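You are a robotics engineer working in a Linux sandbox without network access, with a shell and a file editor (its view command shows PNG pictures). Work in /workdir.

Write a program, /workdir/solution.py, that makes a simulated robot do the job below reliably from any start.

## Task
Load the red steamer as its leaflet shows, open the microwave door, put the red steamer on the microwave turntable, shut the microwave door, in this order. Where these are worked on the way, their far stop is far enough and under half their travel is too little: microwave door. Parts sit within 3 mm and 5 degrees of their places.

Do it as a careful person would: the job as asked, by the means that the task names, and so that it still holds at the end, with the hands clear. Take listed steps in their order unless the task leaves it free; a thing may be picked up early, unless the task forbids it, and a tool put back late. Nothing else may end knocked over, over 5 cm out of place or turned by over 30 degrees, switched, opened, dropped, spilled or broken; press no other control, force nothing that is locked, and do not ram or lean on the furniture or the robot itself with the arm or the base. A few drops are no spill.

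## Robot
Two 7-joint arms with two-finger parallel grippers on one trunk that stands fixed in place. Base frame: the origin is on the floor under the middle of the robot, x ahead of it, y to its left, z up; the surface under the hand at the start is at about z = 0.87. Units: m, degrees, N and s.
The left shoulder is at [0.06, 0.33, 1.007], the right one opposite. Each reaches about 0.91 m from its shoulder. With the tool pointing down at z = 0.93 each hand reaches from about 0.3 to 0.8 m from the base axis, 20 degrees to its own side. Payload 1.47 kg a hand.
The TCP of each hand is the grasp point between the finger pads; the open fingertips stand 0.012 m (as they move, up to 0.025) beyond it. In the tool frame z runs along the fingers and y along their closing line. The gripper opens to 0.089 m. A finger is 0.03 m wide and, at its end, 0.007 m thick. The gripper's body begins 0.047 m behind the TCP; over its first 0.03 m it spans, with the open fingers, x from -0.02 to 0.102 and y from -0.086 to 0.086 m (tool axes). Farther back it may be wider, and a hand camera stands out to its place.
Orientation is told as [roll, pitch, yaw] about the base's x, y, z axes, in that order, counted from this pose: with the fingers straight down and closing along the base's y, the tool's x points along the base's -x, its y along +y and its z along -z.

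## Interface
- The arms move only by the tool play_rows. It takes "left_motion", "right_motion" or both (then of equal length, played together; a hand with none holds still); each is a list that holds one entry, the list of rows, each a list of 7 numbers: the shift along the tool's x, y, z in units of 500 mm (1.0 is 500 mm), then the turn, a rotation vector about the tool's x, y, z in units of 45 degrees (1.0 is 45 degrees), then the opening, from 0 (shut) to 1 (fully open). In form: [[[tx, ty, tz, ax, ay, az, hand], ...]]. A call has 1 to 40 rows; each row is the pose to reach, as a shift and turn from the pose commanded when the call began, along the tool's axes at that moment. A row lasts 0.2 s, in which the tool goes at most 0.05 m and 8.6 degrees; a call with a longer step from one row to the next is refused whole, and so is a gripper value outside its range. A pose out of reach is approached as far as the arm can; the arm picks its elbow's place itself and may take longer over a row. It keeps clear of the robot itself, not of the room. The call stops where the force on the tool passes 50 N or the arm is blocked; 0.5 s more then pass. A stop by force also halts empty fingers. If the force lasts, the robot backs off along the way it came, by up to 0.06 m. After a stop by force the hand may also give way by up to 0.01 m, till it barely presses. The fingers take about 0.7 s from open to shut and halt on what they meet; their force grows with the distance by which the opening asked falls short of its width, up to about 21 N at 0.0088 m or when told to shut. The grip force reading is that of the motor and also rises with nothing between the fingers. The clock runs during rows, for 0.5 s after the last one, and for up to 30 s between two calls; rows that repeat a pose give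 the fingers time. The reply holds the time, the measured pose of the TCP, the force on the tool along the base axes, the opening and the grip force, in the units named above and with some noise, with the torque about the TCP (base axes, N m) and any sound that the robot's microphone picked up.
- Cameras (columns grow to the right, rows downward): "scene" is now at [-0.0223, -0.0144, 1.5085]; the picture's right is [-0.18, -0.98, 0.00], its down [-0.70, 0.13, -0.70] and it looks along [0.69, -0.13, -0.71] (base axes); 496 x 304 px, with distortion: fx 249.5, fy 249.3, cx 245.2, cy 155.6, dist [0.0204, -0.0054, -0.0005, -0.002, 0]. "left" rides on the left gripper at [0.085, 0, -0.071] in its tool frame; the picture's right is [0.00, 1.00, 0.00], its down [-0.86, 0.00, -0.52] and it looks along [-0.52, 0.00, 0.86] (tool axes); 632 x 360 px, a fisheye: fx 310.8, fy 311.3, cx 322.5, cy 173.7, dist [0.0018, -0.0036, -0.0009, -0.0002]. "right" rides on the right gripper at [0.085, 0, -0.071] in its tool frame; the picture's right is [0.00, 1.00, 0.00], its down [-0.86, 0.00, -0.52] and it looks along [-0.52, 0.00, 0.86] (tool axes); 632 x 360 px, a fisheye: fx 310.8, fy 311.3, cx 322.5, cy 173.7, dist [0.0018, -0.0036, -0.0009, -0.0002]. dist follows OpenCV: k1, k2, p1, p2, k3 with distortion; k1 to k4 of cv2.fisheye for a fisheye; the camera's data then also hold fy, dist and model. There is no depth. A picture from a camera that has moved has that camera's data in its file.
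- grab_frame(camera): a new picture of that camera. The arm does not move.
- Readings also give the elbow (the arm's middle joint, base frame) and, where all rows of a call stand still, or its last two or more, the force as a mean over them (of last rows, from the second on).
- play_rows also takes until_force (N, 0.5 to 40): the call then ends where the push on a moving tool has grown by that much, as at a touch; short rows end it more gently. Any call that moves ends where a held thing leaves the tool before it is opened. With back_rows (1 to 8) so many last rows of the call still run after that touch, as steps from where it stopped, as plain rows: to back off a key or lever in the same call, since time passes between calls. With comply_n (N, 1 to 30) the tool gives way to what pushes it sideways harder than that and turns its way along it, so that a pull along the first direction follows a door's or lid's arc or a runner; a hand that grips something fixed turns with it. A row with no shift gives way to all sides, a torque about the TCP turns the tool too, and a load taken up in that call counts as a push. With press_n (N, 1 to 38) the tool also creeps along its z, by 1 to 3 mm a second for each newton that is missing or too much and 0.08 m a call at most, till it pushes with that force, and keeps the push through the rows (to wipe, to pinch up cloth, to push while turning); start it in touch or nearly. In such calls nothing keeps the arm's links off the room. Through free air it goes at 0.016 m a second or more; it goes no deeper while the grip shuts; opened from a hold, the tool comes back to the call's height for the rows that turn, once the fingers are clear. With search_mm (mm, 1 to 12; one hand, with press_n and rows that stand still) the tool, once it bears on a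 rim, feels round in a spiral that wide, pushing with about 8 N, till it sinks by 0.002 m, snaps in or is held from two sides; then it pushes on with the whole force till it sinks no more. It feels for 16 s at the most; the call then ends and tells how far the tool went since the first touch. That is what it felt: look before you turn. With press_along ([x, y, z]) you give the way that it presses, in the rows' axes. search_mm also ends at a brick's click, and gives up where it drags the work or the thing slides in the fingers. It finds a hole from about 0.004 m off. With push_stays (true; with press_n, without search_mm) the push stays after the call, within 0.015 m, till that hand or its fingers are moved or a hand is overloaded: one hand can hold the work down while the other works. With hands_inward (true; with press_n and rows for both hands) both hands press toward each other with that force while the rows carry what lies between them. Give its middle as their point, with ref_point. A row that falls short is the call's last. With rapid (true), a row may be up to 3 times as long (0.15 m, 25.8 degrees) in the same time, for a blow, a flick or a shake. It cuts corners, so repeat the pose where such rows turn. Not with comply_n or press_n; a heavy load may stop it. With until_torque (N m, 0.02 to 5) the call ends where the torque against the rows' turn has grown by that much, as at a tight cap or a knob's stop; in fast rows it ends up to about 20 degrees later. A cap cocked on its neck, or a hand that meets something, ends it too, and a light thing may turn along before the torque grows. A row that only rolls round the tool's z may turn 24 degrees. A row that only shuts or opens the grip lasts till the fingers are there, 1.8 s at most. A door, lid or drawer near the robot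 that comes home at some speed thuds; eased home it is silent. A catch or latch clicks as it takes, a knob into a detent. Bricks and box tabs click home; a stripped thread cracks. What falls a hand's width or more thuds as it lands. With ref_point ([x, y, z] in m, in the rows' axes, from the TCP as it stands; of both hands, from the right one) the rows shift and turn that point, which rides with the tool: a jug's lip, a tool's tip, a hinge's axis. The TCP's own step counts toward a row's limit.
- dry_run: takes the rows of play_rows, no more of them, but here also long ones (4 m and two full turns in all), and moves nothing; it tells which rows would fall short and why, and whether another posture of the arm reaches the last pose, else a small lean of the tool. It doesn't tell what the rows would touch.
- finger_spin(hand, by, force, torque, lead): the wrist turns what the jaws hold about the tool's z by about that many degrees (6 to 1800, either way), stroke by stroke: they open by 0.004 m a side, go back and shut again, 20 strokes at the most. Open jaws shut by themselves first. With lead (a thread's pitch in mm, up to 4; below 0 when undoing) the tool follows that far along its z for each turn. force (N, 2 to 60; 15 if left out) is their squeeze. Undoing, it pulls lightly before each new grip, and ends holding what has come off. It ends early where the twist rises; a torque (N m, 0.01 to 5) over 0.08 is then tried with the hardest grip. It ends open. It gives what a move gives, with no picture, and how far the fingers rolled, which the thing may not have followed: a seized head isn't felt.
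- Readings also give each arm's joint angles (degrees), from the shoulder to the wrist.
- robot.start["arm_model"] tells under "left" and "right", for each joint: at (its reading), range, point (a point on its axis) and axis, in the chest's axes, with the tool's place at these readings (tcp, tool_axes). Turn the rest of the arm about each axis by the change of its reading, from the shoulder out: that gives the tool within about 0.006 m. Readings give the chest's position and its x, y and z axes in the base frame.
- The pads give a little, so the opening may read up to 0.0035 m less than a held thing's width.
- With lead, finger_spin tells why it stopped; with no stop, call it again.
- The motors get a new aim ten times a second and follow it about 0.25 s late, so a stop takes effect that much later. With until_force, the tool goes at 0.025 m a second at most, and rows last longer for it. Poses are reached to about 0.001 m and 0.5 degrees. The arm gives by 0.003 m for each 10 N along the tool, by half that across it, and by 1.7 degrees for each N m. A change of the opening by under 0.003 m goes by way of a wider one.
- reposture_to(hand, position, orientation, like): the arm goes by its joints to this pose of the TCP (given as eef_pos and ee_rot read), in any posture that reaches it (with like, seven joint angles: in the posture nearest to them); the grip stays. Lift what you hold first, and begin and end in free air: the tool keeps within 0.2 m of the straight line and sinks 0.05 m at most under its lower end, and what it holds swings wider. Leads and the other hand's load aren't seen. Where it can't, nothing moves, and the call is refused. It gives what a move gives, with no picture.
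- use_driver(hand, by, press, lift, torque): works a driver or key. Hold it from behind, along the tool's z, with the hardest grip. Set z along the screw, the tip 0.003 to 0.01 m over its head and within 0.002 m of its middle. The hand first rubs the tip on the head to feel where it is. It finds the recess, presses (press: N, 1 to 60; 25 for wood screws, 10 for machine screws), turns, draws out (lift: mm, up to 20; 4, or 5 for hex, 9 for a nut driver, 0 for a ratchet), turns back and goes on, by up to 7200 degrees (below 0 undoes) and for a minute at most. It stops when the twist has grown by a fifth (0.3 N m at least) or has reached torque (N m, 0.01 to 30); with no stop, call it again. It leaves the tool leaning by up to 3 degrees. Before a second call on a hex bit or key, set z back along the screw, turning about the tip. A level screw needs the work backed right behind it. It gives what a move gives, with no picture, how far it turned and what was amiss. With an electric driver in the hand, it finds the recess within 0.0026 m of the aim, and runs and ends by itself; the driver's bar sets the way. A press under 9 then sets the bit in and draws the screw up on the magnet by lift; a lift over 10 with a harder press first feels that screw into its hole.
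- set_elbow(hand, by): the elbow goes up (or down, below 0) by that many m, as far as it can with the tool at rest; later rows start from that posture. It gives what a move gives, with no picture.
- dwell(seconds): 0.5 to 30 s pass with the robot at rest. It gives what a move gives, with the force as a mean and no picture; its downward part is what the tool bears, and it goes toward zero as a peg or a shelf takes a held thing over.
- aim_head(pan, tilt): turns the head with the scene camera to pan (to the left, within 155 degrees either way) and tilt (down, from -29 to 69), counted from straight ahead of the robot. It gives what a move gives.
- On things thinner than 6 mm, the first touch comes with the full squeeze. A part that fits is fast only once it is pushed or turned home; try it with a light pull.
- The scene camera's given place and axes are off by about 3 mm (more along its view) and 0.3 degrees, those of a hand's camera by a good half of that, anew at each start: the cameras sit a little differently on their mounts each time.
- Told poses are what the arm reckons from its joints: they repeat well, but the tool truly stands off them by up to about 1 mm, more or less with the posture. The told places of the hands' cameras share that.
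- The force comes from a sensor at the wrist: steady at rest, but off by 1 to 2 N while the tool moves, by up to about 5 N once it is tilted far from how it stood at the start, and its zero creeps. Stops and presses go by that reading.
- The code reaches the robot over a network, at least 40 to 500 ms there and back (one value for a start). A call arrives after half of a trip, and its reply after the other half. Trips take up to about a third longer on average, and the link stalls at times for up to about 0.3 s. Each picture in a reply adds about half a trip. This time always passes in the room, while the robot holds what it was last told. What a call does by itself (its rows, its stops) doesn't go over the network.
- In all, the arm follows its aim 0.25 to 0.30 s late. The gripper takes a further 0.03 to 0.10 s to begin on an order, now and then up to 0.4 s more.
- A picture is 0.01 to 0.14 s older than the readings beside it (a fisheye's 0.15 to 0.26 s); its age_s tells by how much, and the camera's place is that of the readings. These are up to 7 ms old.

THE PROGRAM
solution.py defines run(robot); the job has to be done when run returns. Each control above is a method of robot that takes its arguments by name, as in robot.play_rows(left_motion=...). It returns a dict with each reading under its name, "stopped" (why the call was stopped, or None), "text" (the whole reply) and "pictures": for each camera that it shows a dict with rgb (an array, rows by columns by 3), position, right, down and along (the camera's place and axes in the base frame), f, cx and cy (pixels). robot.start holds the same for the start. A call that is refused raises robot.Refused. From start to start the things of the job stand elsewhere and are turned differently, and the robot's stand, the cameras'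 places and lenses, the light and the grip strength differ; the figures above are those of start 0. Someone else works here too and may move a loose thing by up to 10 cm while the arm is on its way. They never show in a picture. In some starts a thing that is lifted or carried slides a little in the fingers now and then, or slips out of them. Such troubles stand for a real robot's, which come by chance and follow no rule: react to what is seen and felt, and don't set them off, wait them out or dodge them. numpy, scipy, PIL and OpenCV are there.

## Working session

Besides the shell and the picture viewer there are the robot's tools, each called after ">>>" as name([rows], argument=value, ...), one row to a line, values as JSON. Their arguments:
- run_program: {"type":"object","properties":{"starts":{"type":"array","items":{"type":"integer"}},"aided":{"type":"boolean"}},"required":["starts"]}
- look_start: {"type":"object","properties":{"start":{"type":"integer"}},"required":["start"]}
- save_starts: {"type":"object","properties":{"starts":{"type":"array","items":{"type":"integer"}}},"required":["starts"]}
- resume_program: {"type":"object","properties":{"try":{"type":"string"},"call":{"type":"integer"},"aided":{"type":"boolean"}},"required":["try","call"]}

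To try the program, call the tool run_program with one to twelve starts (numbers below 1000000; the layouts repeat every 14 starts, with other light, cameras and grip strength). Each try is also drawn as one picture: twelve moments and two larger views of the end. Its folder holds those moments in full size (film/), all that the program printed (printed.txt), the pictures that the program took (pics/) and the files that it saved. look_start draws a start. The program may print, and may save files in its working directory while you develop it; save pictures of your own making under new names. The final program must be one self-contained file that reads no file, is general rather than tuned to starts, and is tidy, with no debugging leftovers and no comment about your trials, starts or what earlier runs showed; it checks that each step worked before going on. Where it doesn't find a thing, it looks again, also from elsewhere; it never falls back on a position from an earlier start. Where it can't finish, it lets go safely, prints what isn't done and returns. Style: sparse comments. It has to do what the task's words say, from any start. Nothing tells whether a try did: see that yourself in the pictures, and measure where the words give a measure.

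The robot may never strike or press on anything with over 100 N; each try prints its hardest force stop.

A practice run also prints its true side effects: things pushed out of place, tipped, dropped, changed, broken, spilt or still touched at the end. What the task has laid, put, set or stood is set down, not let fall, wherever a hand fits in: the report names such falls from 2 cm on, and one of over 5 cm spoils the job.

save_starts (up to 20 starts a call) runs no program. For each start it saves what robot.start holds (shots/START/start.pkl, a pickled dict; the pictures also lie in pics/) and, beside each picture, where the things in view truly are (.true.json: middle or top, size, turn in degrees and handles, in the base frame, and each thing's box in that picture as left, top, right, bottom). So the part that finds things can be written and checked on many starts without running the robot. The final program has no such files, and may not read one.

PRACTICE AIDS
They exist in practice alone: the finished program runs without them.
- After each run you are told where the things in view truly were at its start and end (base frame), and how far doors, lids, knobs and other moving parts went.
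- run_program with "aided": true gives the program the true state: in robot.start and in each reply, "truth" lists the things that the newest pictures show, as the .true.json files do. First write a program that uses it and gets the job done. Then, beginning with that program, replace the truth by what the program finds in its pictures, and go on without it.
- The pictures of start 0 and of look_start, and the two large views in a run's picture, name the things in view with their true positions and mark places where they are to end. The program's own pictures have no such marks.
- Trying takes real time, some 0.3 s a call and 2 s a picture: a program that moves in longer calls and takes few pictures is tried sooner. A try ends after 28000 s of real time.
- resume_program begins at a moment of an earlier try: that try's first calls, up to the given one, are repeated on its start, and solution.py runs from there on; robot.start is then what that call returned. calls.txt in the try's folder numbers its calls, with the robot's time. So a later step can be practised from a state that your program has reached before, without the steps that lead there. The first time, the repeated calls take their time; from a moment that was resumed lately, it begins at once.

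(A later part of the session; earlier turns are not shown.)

>>> run_program(starts=[223,224,225,226,227,228,229,230,231,232,233,236])

```text
start 223: the program ran to its end; ended at 962 s after 524 calls; force stops 0; side effects: none; picture: runs/059_start223/film.png
truly, at the start (base frame, m): red steamer middle [0.315, -0.273, 0.885], turned -75.0 degrees; green steamer basket middle [0.323, -0.488, 0.899], turned -93.0 degrees; corn piece middle [0.714, -0.168, 0.886], turned -38.0 degrees; corn piece middle [0.595, -0.183, 0.89], turned -39.0 degrees; corn piece middle [0.615, -0.256, 0.89], turned -90.0 degrees; corn piece middle [0.615, -0.317, 0.89], turned -90.0 degrees; white steamer basket middle [0.313, -0.658, 0.899], turned -93.0 degrees; dumpling middle [0.509, -0.186, 0.889], turned 114.0 degrees; dumpling middle [0.738, -0.369, 0.885], turned 132.0 degrees; dumpling middle [0.765, -0.241, 0.885], turned 123.0 degrees; dumpling middle [0.555, -0.317, 0.889], turned -90.0 degrees; red steamer lid middle [0.302, -0.828, 0.888], turned -93.0 degrees; white vent plug middle [0.527, -0.256, 0.887], turned -101.0 degrees; microwave door middle [0.638, 0.254, 1.039], turned to 0.0 degrees (shut 0.0, open 100.0); power level key middle [0.615, 0.02, 1.096], slid to -0.0 (shut 0.0, open 0.001); reheat key middle [0.614, -0.017, 1.094], slid to -0.0 (shut 0.0, open 0.001)
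truly, at the end (base frame, m): red steamer middle [0.772, 0.247, 0.963], turned -67.0 degrees; green steamer basket middle [0.791, 0.255, 0.997], turned 23.0 degrees; white steamer basket middle [0.791, 0.255, 1.041], turned 113.0 degrees; red steamer lid middle [0.791, 0.255, 1.074], turned 112.0 degrees; white vent plug middle [0.791, 0.255, 1.089], turned 26.0 degrees; microwave door middle [0.638, 0.254, 1.039], turned to 0.0 degrees (shut 0.0, open 100.0); long steamer tray middle [0.313, -0.658, 0.876], turned -93.0 degrees; mug middle [0.545, -0.58, 0.917], turned 160.0 degrees; mug middle [0.53, -0.44, 0.917], turned -125.0 degrees; cereal bowl middle [0.565, -0.75, 0.904], turned -90.0 degrees
truly, parts that move: microwave door turns from 0 (shut) to 100 (open) degrees: 0 at the start, 0 to 99.3 on the way, 0 at the end; power level key slides from 0 (shut) to 1 (open) mm: -0 at the start, -0 to -0 on the way, -0 at the end; reheat key slides from 0 (shut) to 1 (open) mm: -0 at the start, -0 to -0 on the way, -0 at the end; hot drink key slides from 0 (shut) to 1 (open) mm: -0 at the start, -0 to -0 on the way, -0 at the end; one key slides from 0 (shut) to 1 (open) mm: -0 at the start, -0 to -0 on the way, -0 at the end; four key slides from 0 (shut) to 1 (open) mm: -0 at the start, -0 to -0 on the way, -0 at the end; nine key slides from 0 (shut) to 1 (open) mm: -0 at the start, -0 to -0 on the way, -0 at the end; eight key slides from 0 (shut) to 1 (open) mm: -0 at the start, -0 to -0 on the way, -0 at the end
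Done.

start 224: the program ran to its end; ended at 1139 s after 597 calls; force stops 0; side effects: none; picture: runs/059_start224/film.png
truly, at the start (base frame, m): red steamer middle [0.321, -0.358, 0.885], turned 101.0 degrees; green steamer basket middle [0.296, -0.562, 0.899], turned -87.0 degrees; corn piece middle [0.527, -0.173, 0.886], turned 15.0 degrees; corn piece middle [0.74, -0.422, 0.886], turned 59.0 degrees; corn piece middle [0.615, -0.356, 0.89], turned -90.0 degrees; corn piece middle [0.593, -0.422, 0.89], turned 123.0 degrees; white steamer basket middle [0.313, -0.725, 0.899], turned -180.0 degrees; dumpling middle [0.623, -0.231, 0.889], turned 147.0 degrees; dumpling middle [0.514, -0.25, 0.889], turned -25.0 degrees; dumpling middle [0.555, -0.356, 0.889], turned -90.0 degrees; dumpling middle [0.527, -0.414, 0.889], turned -109.0 degrees; red steamer lid middle [0.314, -0.902, 0.888], turned -87.0 degrees; white vent plug middle [0.501, -0.311, 0.887], turned 140.0 degrees; microwave door middle [0.638, 0.154, 1.039], turned to 0.0 degrees (shut 0.0, open 100.0); seven key middle [0.615, -0.066, 1.035], slid to -0.0 (shut 0.0, open 0.001); eight key middle [0.615, -0.08, 1.035], slid to -0.0 (shut 0.0, open 0.001)
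truly, at the end (base frame, m): red steamer middle [0.769, 0.148, 0.963], turned -67.0 degrees; green steamer basket middle [0.79, 0.157, 0.997], turned 114.0 degrees; corn piece middle [0.747, 0.173, 0.998], turned -172.0 degrees; corn piece middle [0.807, 0.201, 0.998], turned 130.0 degrees; corn piece middle [0.773, 0.113, 0.998], turned -21.0 degrees; corn piece middle [0.833, 0.14, 0.998], turned -108.0 degrees; white steamer basket middle [0.79, 0.156, 1.041], turned 24.0 degrees; dumpling middle [0.773, 0.113, 1.041], turned 30.0 degrees; dumpling middle [0.747, 0.173, 1.041], turned 69.0 degrees; dumpling middle [0.833, 0.139, 1.041], turned 5.0 degrees; white vent plug middle [0.79, 0.156, 1.089], turned -105.0 degrees; microwave door middle [0.638, 0.154, 1.039], turned to 0.0 degrees (shut 0.0, open 100.0); long steamer tray middle [0.305, -0.732, 0.876], turned -87.0 degrees; mug middle [0.53, -0.54, 0.917], turned -125.0 degrees; mug middle [0.545, -0.68, 0.917], turned 160.0 degrees
truly, parts that move: microwave door turns from 0 (shut) to 100 (open) degrees: 0 at the start, 0 to 99.2 on the way, 0 at the end; seven key slides from 0 (shut) to 1 (open) mm: -0 at the start, -0 to -0 on the way, -0 at the end; eight key slides from 0 (shut) to 1 (open) mm: -0 at the start, -0 to -0 on the way, -0 at the end; soup key slides from 0 (shut) to 1 (open) mm: -0 at the start, -0 to -0 on the way, -0 at the end; baked potato key slides from 0 (shut) to 1 (open) mm: -0 at the start, -0 to -0 on the way, -0 at the end; hot drink key slides from 0 (shut) to 1 (open) mm: -0 at the start, -0 to -0 on the way, -0 at the end; reheat key slides from 0 (shut) to 1 (open) mm: -0 at the start, -0 to -0 on the way, -0 at the end; timer key slides from 0 (shut) to 1 (open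) mm: -0 at the start, -0 to -0 on the way, -0 at the end
Done.

start 225: the program ran to its end; ended at 1178 s after 595 calls; force stops 0; side effects: none; picture: runs/059_start225/film.png
truly, at the start (base frame, m): red steamer middle [0.343, -0.339, 0.885], turned -88.0 degrees; green steamer basket middle [0.347, -0.526, 0.899], turned -92.0 degrees; corn piece middle [0.489, -0.245, 0.89], turned 23.0 degrees; corn piece middle [0.625, -0.258, 0.89], turned -32.0 degrees; corn piece middle [0.624, -0.381, 0.89], turned -40.0 degrees; corn piece middle [0.668, -0.476, 0.886], turned -90.0 degrees; white steamer basket middle [0.342, -0.696, 0.899], turned -92.0 degrees; dumpling middle [0.555, -0.234, 0.889], turned -90.0 degrees; dumpling middle [0.555, -0.295, 0.889], turned -90.0 degrees; dumpling middle [0.734, -0.308, 0.885], turned -170.0 degrees; dumpling middle [0.555, -0.417, 0.889], turned -90.0 degrees; red steamer lid middle [0.337, -0.866, 0.888], turned -92.0 degrees; white vent plug middle [0.485, -0.314, 0.887], turned 17.0 degrees; microwave door middle [0.638, 0.154, 1.039], turned to 0.0 degrees (shut 0.0, open 100.0); power level key middle [0.615, -0.08, 1.096], slid to -0.0 (shut 0.0, open 0.001); two key middle [0.615, -0.08, 1.076], slid to -0.0 (shut 0.0, open 0.001)
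truly, at the end (base frame, m): red steamer middle [0.768, 0.15, 0.963], turned -67.0 degrees; green steamer basket middle [0.788, 0.159, 0.997], turned 23.0 degrees; corn piece middle [0.77, 0.116, 0.998], turned 77.0 degrees; corn piece middle [0.806, 0.204, 0.998], turned 36.0 degrees; corn piece middle [0.831, 0.142, 0.998], turned 118.0 degrees; corn piece middle [0.744, 0.178, 0.998], turned 128.0 degrees; white steamer basket middle [0.789, 0.16, 1.041], turned 113.0 degrees; dumpling middle [0.832, 0.143, 1.041], turned 54.0 degrees; dumpling middle [0.745, 0.177, 1.041], turned 68.0 degrees; dumpling middle [0.771, 0.116, 1.041], turned -66.0 degrees; white vent plug middle [0.789, 0.161, 1.089], turned 129.0 degrees; microwave door middle [0.638, 0.154, 1.039], turned to 0.0 degrees (shut 0.0, open 100.0); long steamer tray middle [0.342, -0.696, 0.876], turned -92.0 degrees; mug middle [0.53, -0.54, 0.917], turned -125.0 degrees; mug middle [0.545, -0.68, 0.917], turned 160.0 degrees
truly, parts that move: microwave door turns from 0 (shut) to 100 (open) degrees: 0 at the start, 0 to 99 on the way, 0 at the end; power level key slides from 0 (shut) to 1 (open) mm: -0 at the start, -0 to -0 on the way, -0 at the end; two key slides from 0 (shut) to 1 (open) mm: -0 at the start, -0 to -0 on the way, -0 at the end; reheat key slides from 0 (shut) to 1 (open) mm: -0 at the start, -0 to -0 on the way, -0 at the end; hot drink key slides from 0 (shut) to 1 (open) mm: -0 at the start, -0 to -0 on the way, -0 at the end; soup key slides from 0 (shut) to 1 (open) mm: -0 at the start, -0 to -0 on the way, -0 at the end; four key slides from 0 (shut) to 1 (open) mm: -0 at the start, -0 to -0 on the way, -0 at the end; seven key slides from 0 (shut) to 1 (open) mm: -0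 at the start, -0 to -0 on the way, -0 at the end
Done.

start 226: the program ran to its end; ended at 1171 s after 547 calls; force stops 0; side effects: none; picture: runs/059_start226/film.png
truly, at the start (base frame, m): red steamer middle [0.347, -0.366, 0.885], turned -93.0 degrees; green steamer basket middle [0.368, -0.577, 0.899], turned 89.0 degrees; corn piece middle [0.737, -0.47, 0.886], turned -96.0 degrees; corn piece middle [0.748, -0.238, 0.886], turned -134.0 degrees; corn piece middle [0.615, -0.356, 0.89], turned -90.0 degrees; corn piece middle [0.615, -0.417, 0.89], turned -90.0 degrees; white steamer basket middle [0.347, -0.731, 0.899], turned -91.0 degrees; dumpling middle [0.527, -0.239, 0.889], turned 55.0 degrees; dumpling middle [0.739, -0.321, 0.885], turned -131.0 degrees; dumpling middle [0.555, -0.356, 0.889], turned -90.0 degrees; dumpling middle [0.555, -0.417, 0.889], turned -90.0 degrees; red steamer lid middle [0.345, -0.901, 0.888], turned -91.0 degrees; white vent plug middle [0.489, -0.177, 0.883], turned 132.0 degrees; microwave door middle [0.638, 0.154, 1.039], turned to 0.0 degrees (shut 0.0, open 100.0); power level key middle [0.615, -0.08, 1.096], slid to -0.0 (shut 0.0, open 0.001); one key middle [0.615, -0.066, 1.076], slid to -0.0 (shut 0.0, open 0.001)
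truly, at the end (base frame, m): red steamer middle [0.774, 0.151, 0.963], turned -67.0 degrees; green steamer basket middle [0.794, 0.161, 0.997], turned -157.0 degrees; corn piece middle [0.753, 0.178, 0.998], turned 77.0 degrees; corn piece middle [0.777, 0.118, 0.998], turned -23.0 degrees; corn piece middle [0.837, 0.143, 0.998], turned 127.0 degrees; white steamer basket middle [0.795, 0.16, 1.041], turned 113.0 degrees; dumpling middle [0.813, 0.204, 1.041], turned 104.0 degrees; dumpling middle [0.752, 0.179, 1.041], turned 82.0 degrees; dumpling middle [0.839, 0.142, 1.041], turned 23.0 degrees; white vent plug middle [0.795, 0.16, 1.089], turned -146.0 degrees; microwave door middle [0.638, 0.154, 1.039], turned to 0.0 degrees (shut 0.0, open 100.0); long steamer tray middle [0.347, -0.731, 0.876], turned -91.0 degrees; mug middle [0.53, -0.54, 0.917], turned -125.0 degrees; mug middle [0.545, -0.68, 0.917], turned 160.0 degrees
truly, parts that move: microwave door turns from 0 (shut) to 100 (open) degrees: 0 at the start, 0 to 99.3 on the way, 0 at the end; power level key slides from 0 (shut) to 1 (open) mm: -0 at the start, -0 to -0 on the way, -0 at the end; one key slides from 0 (shut) to 1 (open) mm: -0 at the start, -0 to -0 on the way, -0 at the end; reheat key slides from 0 (shut) to 1 (open) mm: -0 at the start, -0 to -0 on the way, -0 at the end; hot drink key slides from 0 (shut) to 1 (open) mm: -0 at the start, -0 to -0 on the way, -0 at the end; four key slides from 0 (shut) to 1 (open) mm: -0 at the start, -0 to -0 on the way, -0 at the end; eight key slides from 0 (shut) to 1 (open) mm: -0 at the start, -0 to -0 on the way, -0 at the end; seven key slides from 0 (shut) to 1 (open) mm: -0 at the start, -0 to -0 on the way, -0 at the end
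Done.

start 227: the program ran to its end; ended at 1275 s after 609 calls; force stops 0; side effects: none; picture: runs/059_start227/film.png
truly, at the start (base frame, m): red steamer middle [0.298, -0.242, 0.885], turned -90.0 degrees; green steamer basket middle [0.314, -0.483, 0.899], turned -90.0 degrees; corn piece middle [0.611, -0.127, 0.89], turned -94.0 degrees; corn piece middle [0.607, -0.187, 0.89], turned -94.0 degrees; corn piece middle [0.543, -0.209, 0.89], turned -110.0 degrees; corn piece middle [0.702, -0.366, 0.886], turned -165.0 degrees; white steamer basket middle [0.315, -0.653, 0.899], turned -90.0 degrees; dumpling middle [0.551, -0.123, 0.889], turned -94.0 degrees; dumpling middle [0.726, -0.266, 0.885], turned -170.0 degrees; dumpling middle [0.701, -0.167, 0.885], turned 106.0 degrees; dumpling middle [0.601, -0.297, 0.889], turned -41.0 degrees; red steamer lid middle [0.316, -0.823, 0.888], turned -90.0 degrees; white vent plug middle [0.476, -0.112, 0.887], turned 168.0 degrees; microwave door middle [0.638, 0.254, 1.039], turned to 0.0 degrees (shut 0.0, open 100.0); microwave turntable top [0.792, 0.257, 0.948], turned -90.0 degrees; power level key middle [0.615, 0.02, 1.096], slid to -0.0 (shut 0.0, open 0.001)
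truly, at the end (base frame, m): red steamer middle [0.769, 0.246, 0.963], turned -67.0 degrees; green steamer basket middle [0.79, 0.255, 0.997], turned 23.0 degrees; white steamer basket middle [0.79, 0.255, 1.041], turned 113.0 degrees; red steamer lid middle [0.791, 0.255, 1.074], turned 113.0 degrees; white vent plug middle [0.791, 0.255, 1.089], turned -79.0 degrees; microwave door middle [0.638, 0.254, 1.039], turned to 0.0 degrees (shut 0.0, open 100.0); microwave turntable top [0.792, 0.257, 0.948], turned -90.0 degrees; long steamer tray middle [0.315, -0.653, 0.876], turned -90.0 degrees; mug middle [0.545, -0.58, 0.917], turned 160.0 degrees; mug middle [0.53, -0.44, 0.917], turned -125.0 degrees; cereal bowl middle [0.565, -0.75, 0.904], turned -90.0 degrees
truly, parts that move: microwave door turns from 0 (shut) to 100 (open) degrees: 0 at the start, 0 to 99.1 on the way, 0 at the end; power level key slides from 0 (shut) to 1 (open) mm: -0 at the start, -0 to -0 on the way, -0 at the end; reheat key slides from 0 (shut) to 1 (open) mm: -0 at the start, -0 to -0 on the way, -0 at the end; hot drink key slides from 0 (shut) to 1 (open) mm: -0 at the start, -0 to -0 on the way, -0 at the end; one key slides from 0 (shut) to 1 (open) mm: -0 at the start, -0 to -0 on the way, -0 at the end; nine key slides from 0 (shut) to 1 (open) mm: -0 at the start, -0 to -0 on the way, -0 at the end; steam veg key slides from 0 (shut) to 1 (open) mm: -0 at the start, -0 to -0 on the way, -0 at the end; oats key slides from 0 (shut) to 1 (open) mm: -0 at the start, -0 to -0 on the way, -0 at the end
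Done.

start 228: the program ran to its end; ended at 979 s after 519 calls; force stops 0; side effects: none; picture: runs/059_start228/film.png
truly, at the start (base frame, m): red steamer middle [0.297, -0.345, 0.885], turned -88.0 degrees; green steamer basket middle [0.299, -0.535, 0.899], turned -89.0 degrees; corn piece middle [0.724, -0.371, 0.886], turned -103.0 degrees; corn piece middle [0.613, -0.294, 0.89], turned -90.0 degrees; corn piece middle [0.738, -0.226, 0.886], turned 54.0 degrees; corn piece middle [0.493, -0.43, 0.89], turned 78.0 degrees; white steamer basket middle [0.302, -0.705, 0.899], turned -89.0 degrees; dumpling middle [0.553, -0.233, 0.889], turned -90.0 degrees; dumpling middle [0.553, -0.294, 0.889], turned -90.0 degrees; dumpling middle [0.738, -0.459, 0.885], turned 115.0 degrees; dumpling middle [0.553, -0.416, 0.889], turned -90.0 degrees; red steamer lid middle [0.304, -0.875, 0.888], turned -89.0 degrees; white vent plug middle [0.536, -0.341, 0.887], turned -90.0 degrees; microwave door middle [0.638, 0.154, 1.039], turned to 0.0 degrees (shut 0.0, open 100.0); power level key middle [0.615, -0.08, 1.096], slid to -0.0 (shut 0.0, open 0.001); one key middle [0.615, -0.066, 1.076], slid to -0.0 (shut 0.0, open 0.001)
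truly, at the end (base frame, m): red steamer middle [0.769, 0.145, 0.963], turned -67.0 degrees; green steamer basket middle [0.789, 0.154, 0.997], turned 23.0 degrees; corn piece middle [0.745, 0.17, 0.998], turned 56.0 degrees; corn piece middle [0.772, 0.109, 0.998], turned -21.0 degrees; corn piece middle [0.832, 0.136, 0.998], turned 176.0 degrees; white steamer basket middle [0.788, 0.154, 1.041], turned 113.0 degrees; dumpling middle [0.805, 0.197, 1.041], turned -36.0 degrees; dumpling middle [0.745, 0.171, 1.041], turned 24.0 degrees; dumpling middle [0.772, 0.111, 1.041], turned 80.0 degrees; dumpling middle [0.832, 0.136, 1.041], turned 23.0 degrees; red steamer lid middle [0.79, 0.154, 1.074], turned 113.0 degrees; white vent plug middle [0.79, 0.154, 1.089], turned 24.0 degrees; microwave door middle [0.638, 0.154, 1.039], turned to 0.0 degrees (shut 0.0, open 100.0); long steamer tray middle [0.302, -0.705, 0.876], turned -89.0 degrees; mug middle [0.53, -0.54, 0.917], turned -125.0 degrees; mug middle [0.545, -0.68, 0.917], turned 160.0 degrees
truly, parts that move: microwave door turns from 0 (shut) to 100 (open) degrees: 0 at the start, 0 to 99.4 on the way, 0 at the end; power level key slides from 0 (shut) to 1 (open) mm: -0 at the start, -0 to -0 on the way, -0 at the end; one key slides from 0 (shut) to 1 (open) mm: -0 at the start, -0 to -0 on the way, -0 at the end; reheat key slides from 0 (shut) to 1 (open) mm: -0 at the start, -0 to -0 on the way, -0 at the end; hot drink key slides from 0 (shut) to 1 (open) mm: -0 at the start, -0 to -0 on the way, -0 at the end; four key slides from 0 (shut) to 1 (open) mm: -0 at the start, -0 to -0 on the way, -0 at the end; eight key slides from 0 (shut) to 1 (open) mm: -0 at the start, -0 to -0 on the way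, -0 at the end; seven key slides from 0 (shut) to 1 (open) mm: -0 at the start, -0 to -0 on the way, -0 at the end
Done.

start 229: the program ran to its end; ended at 995 s after 532 calls; force stops 0; side effects: none; picture: runs/059_start229/film.png
truly, at the start (base frame, m): red steamer middle [0.327, -0.304, 0.885], turned -93.0 degrees; green steamer basket middle [0.304, -0.481, 0.899], turned -91.0 degrees; corn piece middle [0.487, -0.293, 0.89], turned 25.0 degrees; corn piece middle [0.635, -0.141, 0.89], turned 150.0 degrees; corn piece middle [0.753, -0.215, 0.886], turned -157.0 degrees; corn piece middle [0.634, -0.321, 0.89], turned 17.0 degrees; white steamer basket middle [0.301, -0.651, 0.899], turned -91.0 degrees; dumpling middle [0.555, -0.134, 0.889], turned -90.0 degrees; dumpling middle [0.555, -0.195, 0.889], turned -90.0 degrees; dumpling middle [0.623, -0.228, 0.889], turned 165.0 degrees; dumpling middle [0.737, -0.301, 0.885], turned 14.0 degrees; red steamer lid middle [0.298, -0.821, 0.888], turned -91.0 degrees; white vent plug middle [0.474, -0.193, 0.887], turned 27.0 degrees; microwave door middle [0.638, 0.254, 1.039], turned to 0.0 degrees (shut 0.0, open 100.0); power level key middle [0.615, 0.02, 1.096], slid to -0.0 (shut 0.0, open 0.001); one key middle [0.615, 0.034, 1.076], slid to -0.0 (shut 0.0, open 0.001)
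truly, at the end (base frame, m): red steamer middle [0.77, 0.246, 0.963], turned -67.0 degrees; green steamer basket middle [0.789, 0.255, 0.997], turned 23.0 degrees; white steamer basket middle [0.788, 0.255, 1.041], turned 113.0 degrees; red steamer lid middle [0.789, 0.255, 1.074], turned 113.0 degrees; white vent plug middle [0.789, 0.255, 1.089], turned 155.0 degrees; microwave door middle [0.638, 0.254, 1.039], turned to -0.0 degrees (shut 0.0, open 100.0); microwave turntable top [0.792, 0.257, 0.948], turned -90.0 degrees; long steamer tray middle [0.301, -0.651, 0.876], turned -91.0 degrees; mug middle [0.545, -0.58, 0.917], turned 160.0 degrees; mug middle [0.53, -0.44, 0.917], turned -125.0 degrees; cereal bowl middle [0.565, -0.75, 0.904], turned -90.0 degrees
truly, parts that move: microwave door turns from 0 (shut) to 100 (open) degrees: 0 at the start, 0 to 99.4 on the way, -0 at the end; power level key slides from 0 (shut) to 1 (open) mm: -0 at the start, -0 to -0 on the way, -0 at the end; one key slides from 0 (shut) to 1 (open) mm: -0 at the start, -0 to -0 on the way, -0 at the end; reheat key slides from 0 (shut) to 1 (open) mm: -0 at the start, -0 to -0 on the way, -0 at the end; hot drink key slides from 0 (shut) to 1 (open) mm: -0 at the start, -0 to -0 on the way, -0 at the end; four key slides from 0 (shut) to 1 (open) mm: -0 at the start, -0 to -0 on the way, -0 at the end; nine key slides from 0 (shut) to 1 (open) mm: -0 at the start, -0 to -0 on the way, -0 at the end; eight key slides from 0 (shut) to 1 (open) mm: -0 at the start, -0 to -0 on the way, -0 at the end
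Done.

start 230: the program ran to its end; ended at 993 s after 515 calls; force stops 0; side effects: none; picture: runs/059_start230/film.png
truly, at the start (base frame, m): red steamer middle [0.321, -0.249, 0.885], turned -91.0 degrees; green steamer basket middle [0.303, -0.441, 0.899], turned -87.0 degrees; corn piece middle [0.493, -0.123, 0.89], turned 126.0 degrees; corn piece middle [0.743, -0.261, 0.886], turned 169.0 degrees; corn piece middle [0.495, -0.322, 0.89], turned 12.0 degrees; corn piece middle [0.615, -0.317, 0.89], turned -90.0 degrees; white steamer basket middle [0.299, -0.598, 0.899], turned 93.0 degrees; dumpling middle [0.555, -0.134, 0.889], turned -90.0 degrees; dumpling middle [0.705, -0.187, 0.885], turned -10.0 degrees; dumpling middle [0.575, -0.222, 0.889], turned 18.0 degrees; dumpling middle [0.555, -0.317, 0.889], turned -90.0 degrees; red steamer lid middle [0.323, -0.78, 0.888], turned -87.0 degrees; white vent plug middle [0.63, -0.142, 0.887], turned -48.0 degrees; microwave door middle [0.638, 0.254, 1.039], turned to 0.0 degrees (shut 0.0, open 100.0); power level key middle [0.615, 0.02, 1.096], slid to -0.0 (shut 0.0, open 0.001); one key middle [0.615, 0.034, 1.076], slid to -0.0 (shut 0.0, open 0.001)
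truly, at the end (base frame, m): red steamer middle [0.773, 0.25, 0.963], turned -68.0 degrees; green steamer basket middle [0.793, 0.258, 0.997], turned 23.0 degrees; white steamer basket middle [0.792, 0.259, 1.041], turned -67.0 degrees; red steamer lid middle [0.792, 0.258, 1.074], turned 113.0 degrees; white vent plug middle [0.792, 0.258, 1.089], turned 80.0 degrees; microwave door middle [0.638, 0.254, 1.039], turned to 0.0 degrees (shut 0.0, open 100.0); long steamer tray middle [0.313, -0.61, 0.876], turned -87.0 degrees; mug middle [0.545, -0.58, 0.917], turned 160.0 degrees; mug middle [0.53, -0.44, 0.917], turned -125.0 degrees; cereal bowl middle [0.565, -0.75, 0.904], turned -90.0 degrees
truly, parts that move: microwave door turns from 0 (shut) to 100 (open) degrees: 0 at the start, 0 to 99 on the way, 0 at the end; power level key slides from 0 (shut) to 1 (open) mm: -0 at the start, -0 to -0 on the way, -0 at the end; one key slides from 0 (shut) to 1 (open) mm: -0 at the start, -0 to -0 on the way, -0 at the end; reheat key slides from 0 (shut) to 1 (open) mm: -0 at the start, -0 to -0 on the way, -0 at the end; hot drink key slides from 0 (shut) to 1 (open) mm: -0 at the start, -0 to -0 on the way, -0 at the end; four key slides from 0 (shut) to 1 (open) mm: -0 at the start, -0 to -0 on the way, -0 at the end; nine key slides from 0 (shut) to 1 (open) mm: -0 at the start, -0 to -0 on the way, -0 at the end; eight key slides from 0 (shut) to 1 (open) mm: -0 at the start, -0 to -0 on the way, -0 at the end
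Done.

start 231: the program ran to its end; ended at 1040 s after 567 calls; force stops 0; side effects: none; picture: runs/059_start231/film.png
truly, at the start (base frame, m): red steamer middle [0.355, -0.241, 0.885], turned -91.0 degrees; green steamer basket middle [0.363, -0.424, 0.899], turned -89.0 degrees; corn piece middle [0.732, -0.201, 0.886], turned 77.0 degrees; corn piece middle [0.681, -0.125, 0.89], turned -165.0 degrees; corn piece middle [0.792, -0.087, 0.886], turned -46.0 degrees; corn piece middle [0.742, -0.329, 0.886], turned -175.0 degrees; white steamer basket middle [0.367, -0.594, 0.899], turned -89.0 degrees; dumpling middle [0.56, -0.103, 0.889], turned 66.0 degrees; dumpling middle [0.751, -0.269, 0.885], turned 106.0 degrees; dumpling middle [0.571, -0.192, 0.889], turned 50.0 degrees; dumpling middle [0.605, -0.266, 0.889], turned -90.0 degrees; red steamer lid middle [0.371, -0.764, 0.888], turned -89.0 degrees; white vent plug middle [0.5, -0.266, 0.883], turned 63.0 degrees; microwave door middle [0.688, 0.304, 1.039], turned to 0.0 degrees (shut 0.0, open 100.0); power level key middle [0.665, 0.07, 1.096], slid to -0.0 (shut 0.0, open 0.001); one key middle [0.665, 0.084, 1.076], slid to -0.0 (shut 0.0, open 0.001)
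truly, at the end (base frame, m): red steamer middle [0.824, 0.3, 0.963], turned -67.0 degrees; green steamer basket middle [0.843, 0.309, 0.997], turned 23.0 degrees; white steamer basket middle [0.843, 0.31, 1.041], turned 113.0 degrees; red steamer lid middle [0.843, 0.31, 1.074], turned 113.0 degrees; white vent plug middle [0.843, 0.31, 1.089], turned -168.0 degrees; microwave door middle [0.688, 0.304, 1.039], turned to 0.0 degrees (shut 0.0, open 100.0); long steamer tray middle [0.367, -0.594, 0.876], turned -89.0 degrees; mug middle [0.595, -0.53, 0.917], turned 160.0 degrees; cereal bowl middle [0.615, -0.7, 0.904], turned -90.0 degrees; mug middle [0.58, -0.39, 0.917], turned -125.0 degrees
truly, parts that move: microwave door turns from 0 (shut) to 100 (open) degrees: 0 at the start, 0 to 99.5 on the way, 0 at the end; power level key slides from 0 (shut) to 1 (open) mm: -0 at the start, -0 to -0 on the way, -0 at the end; one key slides from 0 (shut) to 1 (open) mm: -0 at the start, -0 to -0 on the way, -0 at the end; reheat key slides from 0 (shut) to 1 (open) mm: -0 at the start, -0 to -0 on the way, -0 at the end; hot drink key slides from 0 (shut) to 1 (open) mm: -0 at the start, -0 to -0 on the way, -0 at the end; three key slides from 0 (shut) to 1 (open) mm: -0 at the start, -0 to -0 on the way, -0 at the end; four key slides from 0 (shut) to 1 (open) mm: -0 at the start, -0 to -0 on the way, -0 at the end; nine key slides from 0 (shut) to 1 (open) mm: -0 at the start, -0 to -0 on the way, -0 at the end
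Done.

start 232: the program ran to its end; ended at 1100 s after 533 calls; force stops 0; side effects: none; picture: runs/059_start232/film.png
truly, at the start (base frame, m): red steamer middle [0.334, -0.265, 0.885], turned -87.0 degrees; green steamer basket middle [0.292, -0.451, 0.899], turned -89.0 degrees; corn piece middle [0.492, -0.289, 0.89], turned 131.0 degrees; corn piece middle [0.73, -0.107, 0.886], turned 37.0 degrees; corn piece middle [0.636, -0.323, 0.89], turned -150.0 degrees; corn piece middle [0.75, -0.31, 0.886], turned 67.0 degrees; white steamer basket middle [0.295, -0.621, 0.899], turned -89.0 degrees; dumpling middle [0.555, -0.134, 0.889], turned -90.0 degrees; dumpling middle [0.555, -0.195, 0.889], turned -90.0 degrees; dumpling middle [0.718, -0.188, 0.885], turned -55.0 degrees; dumpling middle [0.555, -0.317, 0.889], turned -90.0 degrees; red steamer lid middle [0.298, -0.791, 0.888], turned -89.0 degrees; white vent plug middle [0.515, -0.083, 0.883], turned -113.0 degrees; microwave door middle [0.638, 0.254, 1.039], turned to 0.0 degrees (shut 0.0, open 100.0); power level key middle [0.615, 0.02, 1.096], slid to -0.0 (shut 0.0, open 0.001); one key middle [0.615, 0.034, 1.076], slid to -0.0 (shut 0.0, open 0.001)
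truly, at the end (base frame, m): red steamer middle [0.772, 0.248, 0.963], turned -66.0 degrees; green steamer basket middle [0.791, 0.257, 0.997], turned 24.0 degrees; white steamer basket middle [0.791, 0.258, 1.041], turned 114.0 degrees; red steamer lid middle [0.792, 0.258, 1.074], turned 114.0 degrees; white vent plug middle [0.792, 0.258, 1.089], turned -29.0 degrees; microwave door middle [0.638, 0.254, 1.039], turned to 0.0 degrees (shut 0.0, open 100.0); long steamer tray middle [0.295, -0.621, 0.876], turned -89.0 degrees; mug middle [0.545, -0.58, 0.917], turned 160.0 degrees; mug middle [0.53, -0.44, 0.917], turned -125.0 degrees; cereal bowl middle [0.565, -0.75, 0.904], turned -90.0 degrees
truly, parts that move: microwave door turns from 0 (shut) to 100 (open) degrees: 0 at the start, 0 to 99.5 on the way, 0 at the end; power level key slides from 0 (shut) to 1 (open) mm: -0 at the start, -0 to -0 on the way, -0 at the end; one key slides from 0 (shut) to 1 (open) mm: -0 at the start, -0 to -0 on the way, -0 at the end; reheat key slides from 0 (shut) to 1 (open) mm: -0 at the start, -0 to -0 on the way, -0 at the end; hot drink key slides from 0 (shut) to 1 (open) mm: -0 at the start, -0 to -0 on the way, -0 at the end; four key slides from 0 (shut) to 1 (open) mm: -0 at the start, -0 to -0 on the way, -0 at the end; nine key slides from 0 (shut) to 1 (open) mm: -0 at the start, -0 to -0 on the way, -0 at the end; eight key slides from 0 (shut) to 1 (open) mm: -0 at the start, -0 to -0 on the way, -0 at the end
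Done.

start 233: the program ran to its end; ended at 996 s after 530 calls; force stops 0; side effects: none; picture: runs/059_start233/film.png
truly, at the start (base frame, m): red steamer middle [0.343, -0.473, 0.885], turned -93.0 degrees; green steamer basket middle [0.319, -0.698, 0.899], turned -90.0 degrees; corn piece middle [0.717, -0.414, 0.886], turned 164.0 degrees; corn piece middle [0.615, -0.447, 0.89], turned 141.0 degrees; corn piece middle [0.745, -0.545, 0.886], turned 56.0 degrees; corn piece middle [0.615, -0.517, 0.89], turned -90.0 degrees; white steamer basket middle [0.317, -0.868, 0.899], turned -90.0 degrees; dumpling middle [0.751, -0.318, 0.885], turned 41.0 degrees; dumpling middle [0.555, -0.394, 0.889], turned -90.0 degrees; dumpling middle [0.555, -0.455, 0.889], turned -90.0 degrees; dumpling middle [0.555, -0.516, 0.889], turned -90.0 degrees; red steamer lid middle [0.316, -1.038, 0.888], turned -90.0 degrees; white vent plug middle [0.546, -0.332, 0.887], turned -169.0 degrees; microwave door middle [0.638, 0.054, 1.039], turned to 0.0 degrees (shut 0.0, open 100.0); microwave turntable top [0.792, 0.057, 0.948], turned -90.0 degrees; power level key middle [0.615, -0.18, 1.096], slid to -0.0 (shut 0.0, open 0.001)
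truly, at the end (base frame, m): red steamer middle [0.775, 0.048, 0.963], turned -67.0 degrees; green steamer basket middle [0.795, 0.057, 0.997], turned 113.0 degrees; corn piece middle [0.751, 0.076, 0.998], turned -39.0 degrees; corn piece middle [0.837, 0.04, 0.998], turned 136.0 degrees; corn piece middle [0.812, 0.1, 0.999], turned 138.0 degrees; corn piece middle [0.777, 0.015, 0.998], turned -23.0 degrees; white steamer basket middle [0.796, 0.058, 1.041], turned 113.0 degrees; dumpling middle [0.752, 0.076, 1.041], turned 67.0 degrees; dumpling middle [0.813, 0.102, 1.042], turned 22.0 degrees; dumpling middle [0.777, 0.015, 1.041], turned -68.0 degrees; white vent plug middle [0.796, 0.058, 1.089], turned -71.0 degrees; microwave door middle [0.638, 0.054, 1.039], turned to 0.0 degrees (shut 0.0, open 100.0); microwave turntable top [0.792, 0.057, 0.948], turned -90.0 degrees; mug middle [0.53, -0.64, 0.917], turned -125.0 degrees; mug middle [0.545, -0.78, 0.917], turned 160.0 degrees; long steamer tray middle [0.317, -0.868, 0.876], turned -90.0 degrees
truly, parts that move: microwave door turns from 0 (shut) to 100 (open) degrees: 0 at the start, 0 to 99.2 on the way, 0 at the end; power level key slides from 0 (shut) to 1 (open) mm: -0 at the start, -0 to -0 on the way, -0 at the end; reheat key slides from 0 (shut) to 1 (open) mm: -0 at the start, -0 to -0 on the way, -0 at the end; hot drink key slides from 0 (shut) to 1 (open) mm: -0 at the start, -0 to -0 on the way, -0 at the end; one key slides from 0 (shut) to 1 (open) mm: -0 at the start, -0 to -0 on the way, -0 at the end; four key slides from 0 (shut) to 1 (open) mm: -0 at the start, -0 to -0 on the way, -0 at the end; seven key slides from 0 (shut) to 1 (open) mm: -0 at the start, -0 to -0 on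 the way, -0 at the end; ready meal key slides from 0 (shut) to 1 (open) mm: -0 at the start, -0 to -0 on the way, -0 at the end
Done.

start 236: the program ran to its end; ended at 1173 s after 548 calls; force stops 0; side effects: none; picture: runs/059_start236/film.png
truly, at the start (base frame, m): red steamer middle [0.314, -0.352, 0.885], turned -99.0 degrees; green steamer basket middle [0.302, -0.559, 0.899], turned -88.0 degrees; corn piece middle [0.707, -0.322, 0.886], turned -38.0 degrees; corn piece middle [0.615, -0.294, 0.89], turned -90.0 degrees; corn piece middle [0.615, -0.355, 0.89], turned -90.0 degrees; corn piece middle [0.615, -0.416, 0.89], turned -90.0 degrees; white steamer basket middle [0.308, -0.729, 0.899], turned -88.0 degrees; dumpling middle [0.555, -0.233, 0.889], turned -90.0 degrees; dumpling middle [0.722, -0.427, 0.885], turned 91.0 degrees; dumpling middle [0.555, -0.355, 0.889], turned -90.0 degrees; dumpling middle [0.555, -0.416, 0.889], turned -90.0 degrees; red steamer lid middle [0.315, -0.899, 0.888], turned -88.0 degrees; white vent plug middle [0.43, -0.336, 0.883], turned 72.0 degrees; microwave door middle [0.638, 0.154, 1.039], turned to 0.0 degrees (shut 0.0, open 100.0); power level key middle [0.615, -0.08, 1.096], slid to -0.0 (shut 0.0, open 0.001); one key middle [0.615, -0.066, 1.076], slid to -0.0 (shut 0.0, open 0.001)
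truly, at the end (base frame, m): red steamer middle [0.771, 0.15, 0.963], turned -69.0 degrees; green steamer basket middle [0.791, 0.158, 0.997], turned 112.0 degrees; corn piece middle [0.749, 0.178, 0.998], turned 119.0 degrees; corn piece middle [0.809, 0.201, 0.998], turned 7.0 degrees; corn piece middle [0.834, 0.141, 0.998], turned 36.0 degrees; corn piece middle [0.772, 0.116, 0.998], turned -23.0 degrees; white steamer basket middle [0.792, 0.159, 1.041], turned 112.0 degrees; dumpling middle [0.811, 0.202, 1.041], turned -38.0 degrees; dumpling middle [0.774, 0.116, 1.041], turned 173.0 degrees; dumpling middle [0.75, 0.177, 1.041], turned 67.0 degrees; dumpling middle [0.834, 0.141, 1.041], turned 22.0 degrees; white vent plug middle [0.792, 0.16, 1.089], turned 89.0 degrees; microwave door middle [0.638, 0.154, 1.039], turned to 0.0 degrees (shut 0.0, open 100.0); long steamer tray middle [0.308, -0.729, 0.876], turned -88.0 degrees; mug middle [0.53, -0.54, 0.917], turned -125.0 degrees; mug middle [0.545, -0.68, 0.917], turned 160.0 degrees
truly, parts that move: microwave door turns from 0 (shut) to 100 (open) degrees: 0 at the start, 0 to 98.9 on the way, 0 at the end; power level key slides from 0 (shut) to 1 (open) mm: -0 at the start, -0 to -0 on the way, -0 at the end; one key slides from 0 (shut) to 1 (open) mm: -0 at the start, -0 to -0 on the way, -0 at the end; hot drink key slides from 0 (shut) to 1 (open) mm: -0 at the start, -0 to -0 on the way, -0 at the end; reheat key slides from 0 (shut) to 1 (open) mm: -0 at the start, -0 to -0 on the way, -0 at the end; four key slides from 0 (shut) to 1 (open) mm: -0 at the start, -0 to -0 on the way, -0 at the end; eight key slides from 0 (shut) to 1 (open) mm: -0 at the start, -0 to -0 on the way, -0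 at the end; seven key slides from 0 (shut) to 1 (open) mm: -0 at the start, -0 to -0 on the way, -0 at the end
Done.
```

```bash
cd /workdir && export OMP_NUM_THREADS=1; cat dev/baskets.py; cat dev/sig.py; cat dev/meas.py; python3 dev/baskets.py 059; python3 dev/sig.py 059
```

```text
import glob, json, sys, numpy as np, cv2
run = sys.argv[1]
tiles=[]
for d in sorted(glob.glob(f'runs/{run}_start*')):
    last={}
    for j in sorted(glob.glob(d+'/pics/*_right.json')):
        c=json.load(open(j)); aim=np.array(c['position'])+0.2*np.array(c['along'])
        if aim[0]<0.42 and c['along'][2]<-0.9:
            if abs(aim[2]-0.944)<0.008: last.setdefault('g',[]).append((j,aim[2]))
            if abs(aim[2]-0.989)<0.008: last.setdefault('w',[]).append((j,aim[2]))
    def crop(j):
        im=cv2.imread(j[:-5]+'.png'); c=json.load(open(j)); x,y=int(c['cx']),int(c['cy'])
        return im[y-125:y+125,x-125:x+125]
    g=crop(last['g'][-1][0])
    ws=[crop(j) for j,_ in last['w']]
    ws=[w for w in ws if (w[40:210,40:210,2].astype(float)-w[40:210,40:210,1]).mean()<30]
    t=np.hstack([cv2.resize(g,(200,200),interpolation=cv2.INTER_AREA),cv2.resize(ws[-1],(200,200),interpolation=cv2.INTER_AREA)])
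    cv2.putText(t,d.split('start')[1],(3,16),0,0.6,(0,255,255),2)
    tiles.append(t)
while len(tiles)%3: tiles.append(0*tiles[0])
cv2.imwrite(f'/tmp/baskets_{run}.png',np.vstack([np.hstack(tiles[i:i+3]) for i in range(0,len(tiles),3)]))
import glob, itertools, sys
for d in sorted(glob.glob(f'runs/{sys.argv[1]}_start*')):
    s=[l.split()[3] for l in open(d+'/calls.txt')]
    s=[x for x in s if x!='reposture_to']
    out=''
    for k,g in itertools.groupby(s):
        n=len(list(g)); out+= '.'*n if k=='grab_frame' else str(n) if k=='play_rows' else 'H'
    print(d[-3:],out)
import numpy as np
u=lambda a: np.array([np.cos(np.radians(a)),np.sin(np.radians(a))])
# turntable, base(x,y,turn), green, white, lid, plug, corn, dumplings (mm)
D={181:((792,257),(774,250,-66),(793,259,24),(792,260,114),(793,260,114),(793,260),[],[]),
182:((792,157),(771,148,-67),(791,155,113),(792,155,23),None,(793,155),[(749,172),(809,199),(774,112),(834,138)],[(810,198),(836,137),(749,173),(775,112)]),
183:((792,157),(773,148,-67),(793,157,23),(793,157,113),None,(793,158),[(775,114),(812,200),(837,139),(751,175)],[(811,201),(750,175),(837,139)]),
184:((792,157),(772,151,-67),(792,158,-157),(791,157,113),None,(791,157),[(809,202),(774,115),(834,140)],[(807,201),(748,174),(835,140)]),
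185:((792,257),(779,251,-64),(798,261,26),(799,262,116),(799,262,116),(799,262),[],[]),
186:((792,157),(770,144,-67),(790,153,113),(791,153,113),None,(792,153),[(808,195),(834,135),(748,171),(773,110)],[(809,196),(748,171),(774,111),(834,135)]),
187:((792,257),(770,249,-66),(790,258,23),(790,257,113),(791,257,113),(791,257),[],[]),
188:((792,257),(773,248,-67),(792,256,23),(792,257,-67),(792,256,113),(792,256),[],[]),
189:((842,307),(820,296,-66),(840,305,24),(841,305,114),(842,304,114),(842,304),[],[]),
190:((792,257),(775,248,-66),(795,257,24),(796,256,114),(797,256,114),(797,256),[],[]),
191:((792,57),(774,47,-67),(795,55,114),(795,54,114),None,(795,54),[(839,38),(812,99),(778,11),(751,72)],[(837,37),(779,10),(752,70)]),
192:((842,207),(819,200,-67),(839,208,23),(840,208,113),(840,208,113),(840,208),[(797,225),(883,191),(822,164)],[(857,251),(884,191),(797,225),(823,164)])}
n=lambda a,b: np.linalg.norm(np.array(a[:2],float)-np.array(b[:2],float))
for s,(tt,b,g,w,l,p,cs,ds) in D.items():
    c=np.array(b[:2])+21.5*u(b[2]+90)
    f=lambda B,L:[round(min(n(np.array(B[:2])+46.7*u(B[2]+45+90*k),x) for k in range(4)),1) for x in L]
    print(s,f"off middle {n(c,tt):.1f} green {n(g,c):.1f} white {n(w,g):.1f} lid {n(l,w) if l else float('nan'):.1f} plug {n(p,l or w):.1f}","corn",*f(g,cs),"dump",*f(w,ds))
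223 ...................4.18..3.6.1.13...4.6.10..4.6.9..4.6.10..4.6.10..3.6.1.13...4.1...4.6.10..4.7.10..4.7.10..4.7.9..4.5.10...4.6.9.H.6..15..19.9.14.
224 1...................3.19..3.6.1.13...3.6.52..4.8...4.1..4.6.10..4.6.10..4.6.10..4.6.13...4.7.10..4.6.9..4.6.10..4.7.10..4.6.10...4.6.10.H.6..15..19.9.14.
225 1...................4.19..4.5.13...4.5.10..4.6.10..4.6.10..4.6.10..4.5.1.13...3.7.9..4.6.10..4.7.10..4.8.9..........4.17..4.7.10...3.6.10...4.6.10.H.6..15..19.9.14.
226 ...................4.18..4.5.13...4.6.10..4.10..4.6.10..3.6.10..4.5.10..3.6.1.13...4.7.10..4.7.10..3.7.10..4.7.10..3.1..3.6.10...4.6.9.H.6..15..19.9.14.
227 1....................4.18..4.6.13...4.6.10..4.6.10..4.6.10..4.5.9..4.6.12...4.8.9..4.1...4.8.10..4.7.10..4.6.10..........4.7.10..4.7.10...4.6.10...4.6.10.H.6..15..19.9.14.
228 1...................4.19..4.6.13...4.6.10..4.6.10..4.6.10..3.6.10..4.5.12...4.7.10..4.7.10..4.7.9..4.8.9..4.5.11...4.6.10.H.6..15..19.9.14.
229 ...................3.16..4.9...4.6.10...4.6.10..4.6.10..4.6.10..4.6.10..4.6.1.10...4.7.10..4.6.10..4.7.10..4.7.10..4.6.11...4.6.10.H.6..15..19.9.14.
230 .....................3.19..4.6.13...4.6.10..4.6.10..4.6.10..4.6.10..4.6.13...4.7.10..3.7.9..4.6.10..4.7.10..4.6.10...4.6.9.H.5..15..19.9.14.
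231 ...................4.16..3.6.10...4.5.10..3.6.52..4.1...4.1..4.6.10..4.6.10..4.6.10...4.7.10..4.6.10..4.7.10..3.7.10..4.6.10...4.6.9.H.6..15..19.9.14.
232 ...................4.15..4.6.10...4.6.11..4.6.10..4.6.9..3.6.10..4.6.1.10...4.6.10..4.7.10..4.7.10..4.6.10..4.8...4.6.10...3.6.15.H.6..15..18.9.14.
233 ....................4.16..4.6.10...4.6.10..4.6.9...4.6.10..4.6.10..4.6.10...4.7.10..4.6.10..4.7.10..4.6.10..4.1..4.6.1.11...4.5.10.H.6..15..19.9.14.
236 ....................4.19..4.15.4.6.1.13...4.6.10..4.6.10..4.6.10..4.6.10..4.5.13...4.7.10..4.7.10..4.7.10..3.7.9..4.6.10...4.6.10.H.6..15..19.9.14.
```

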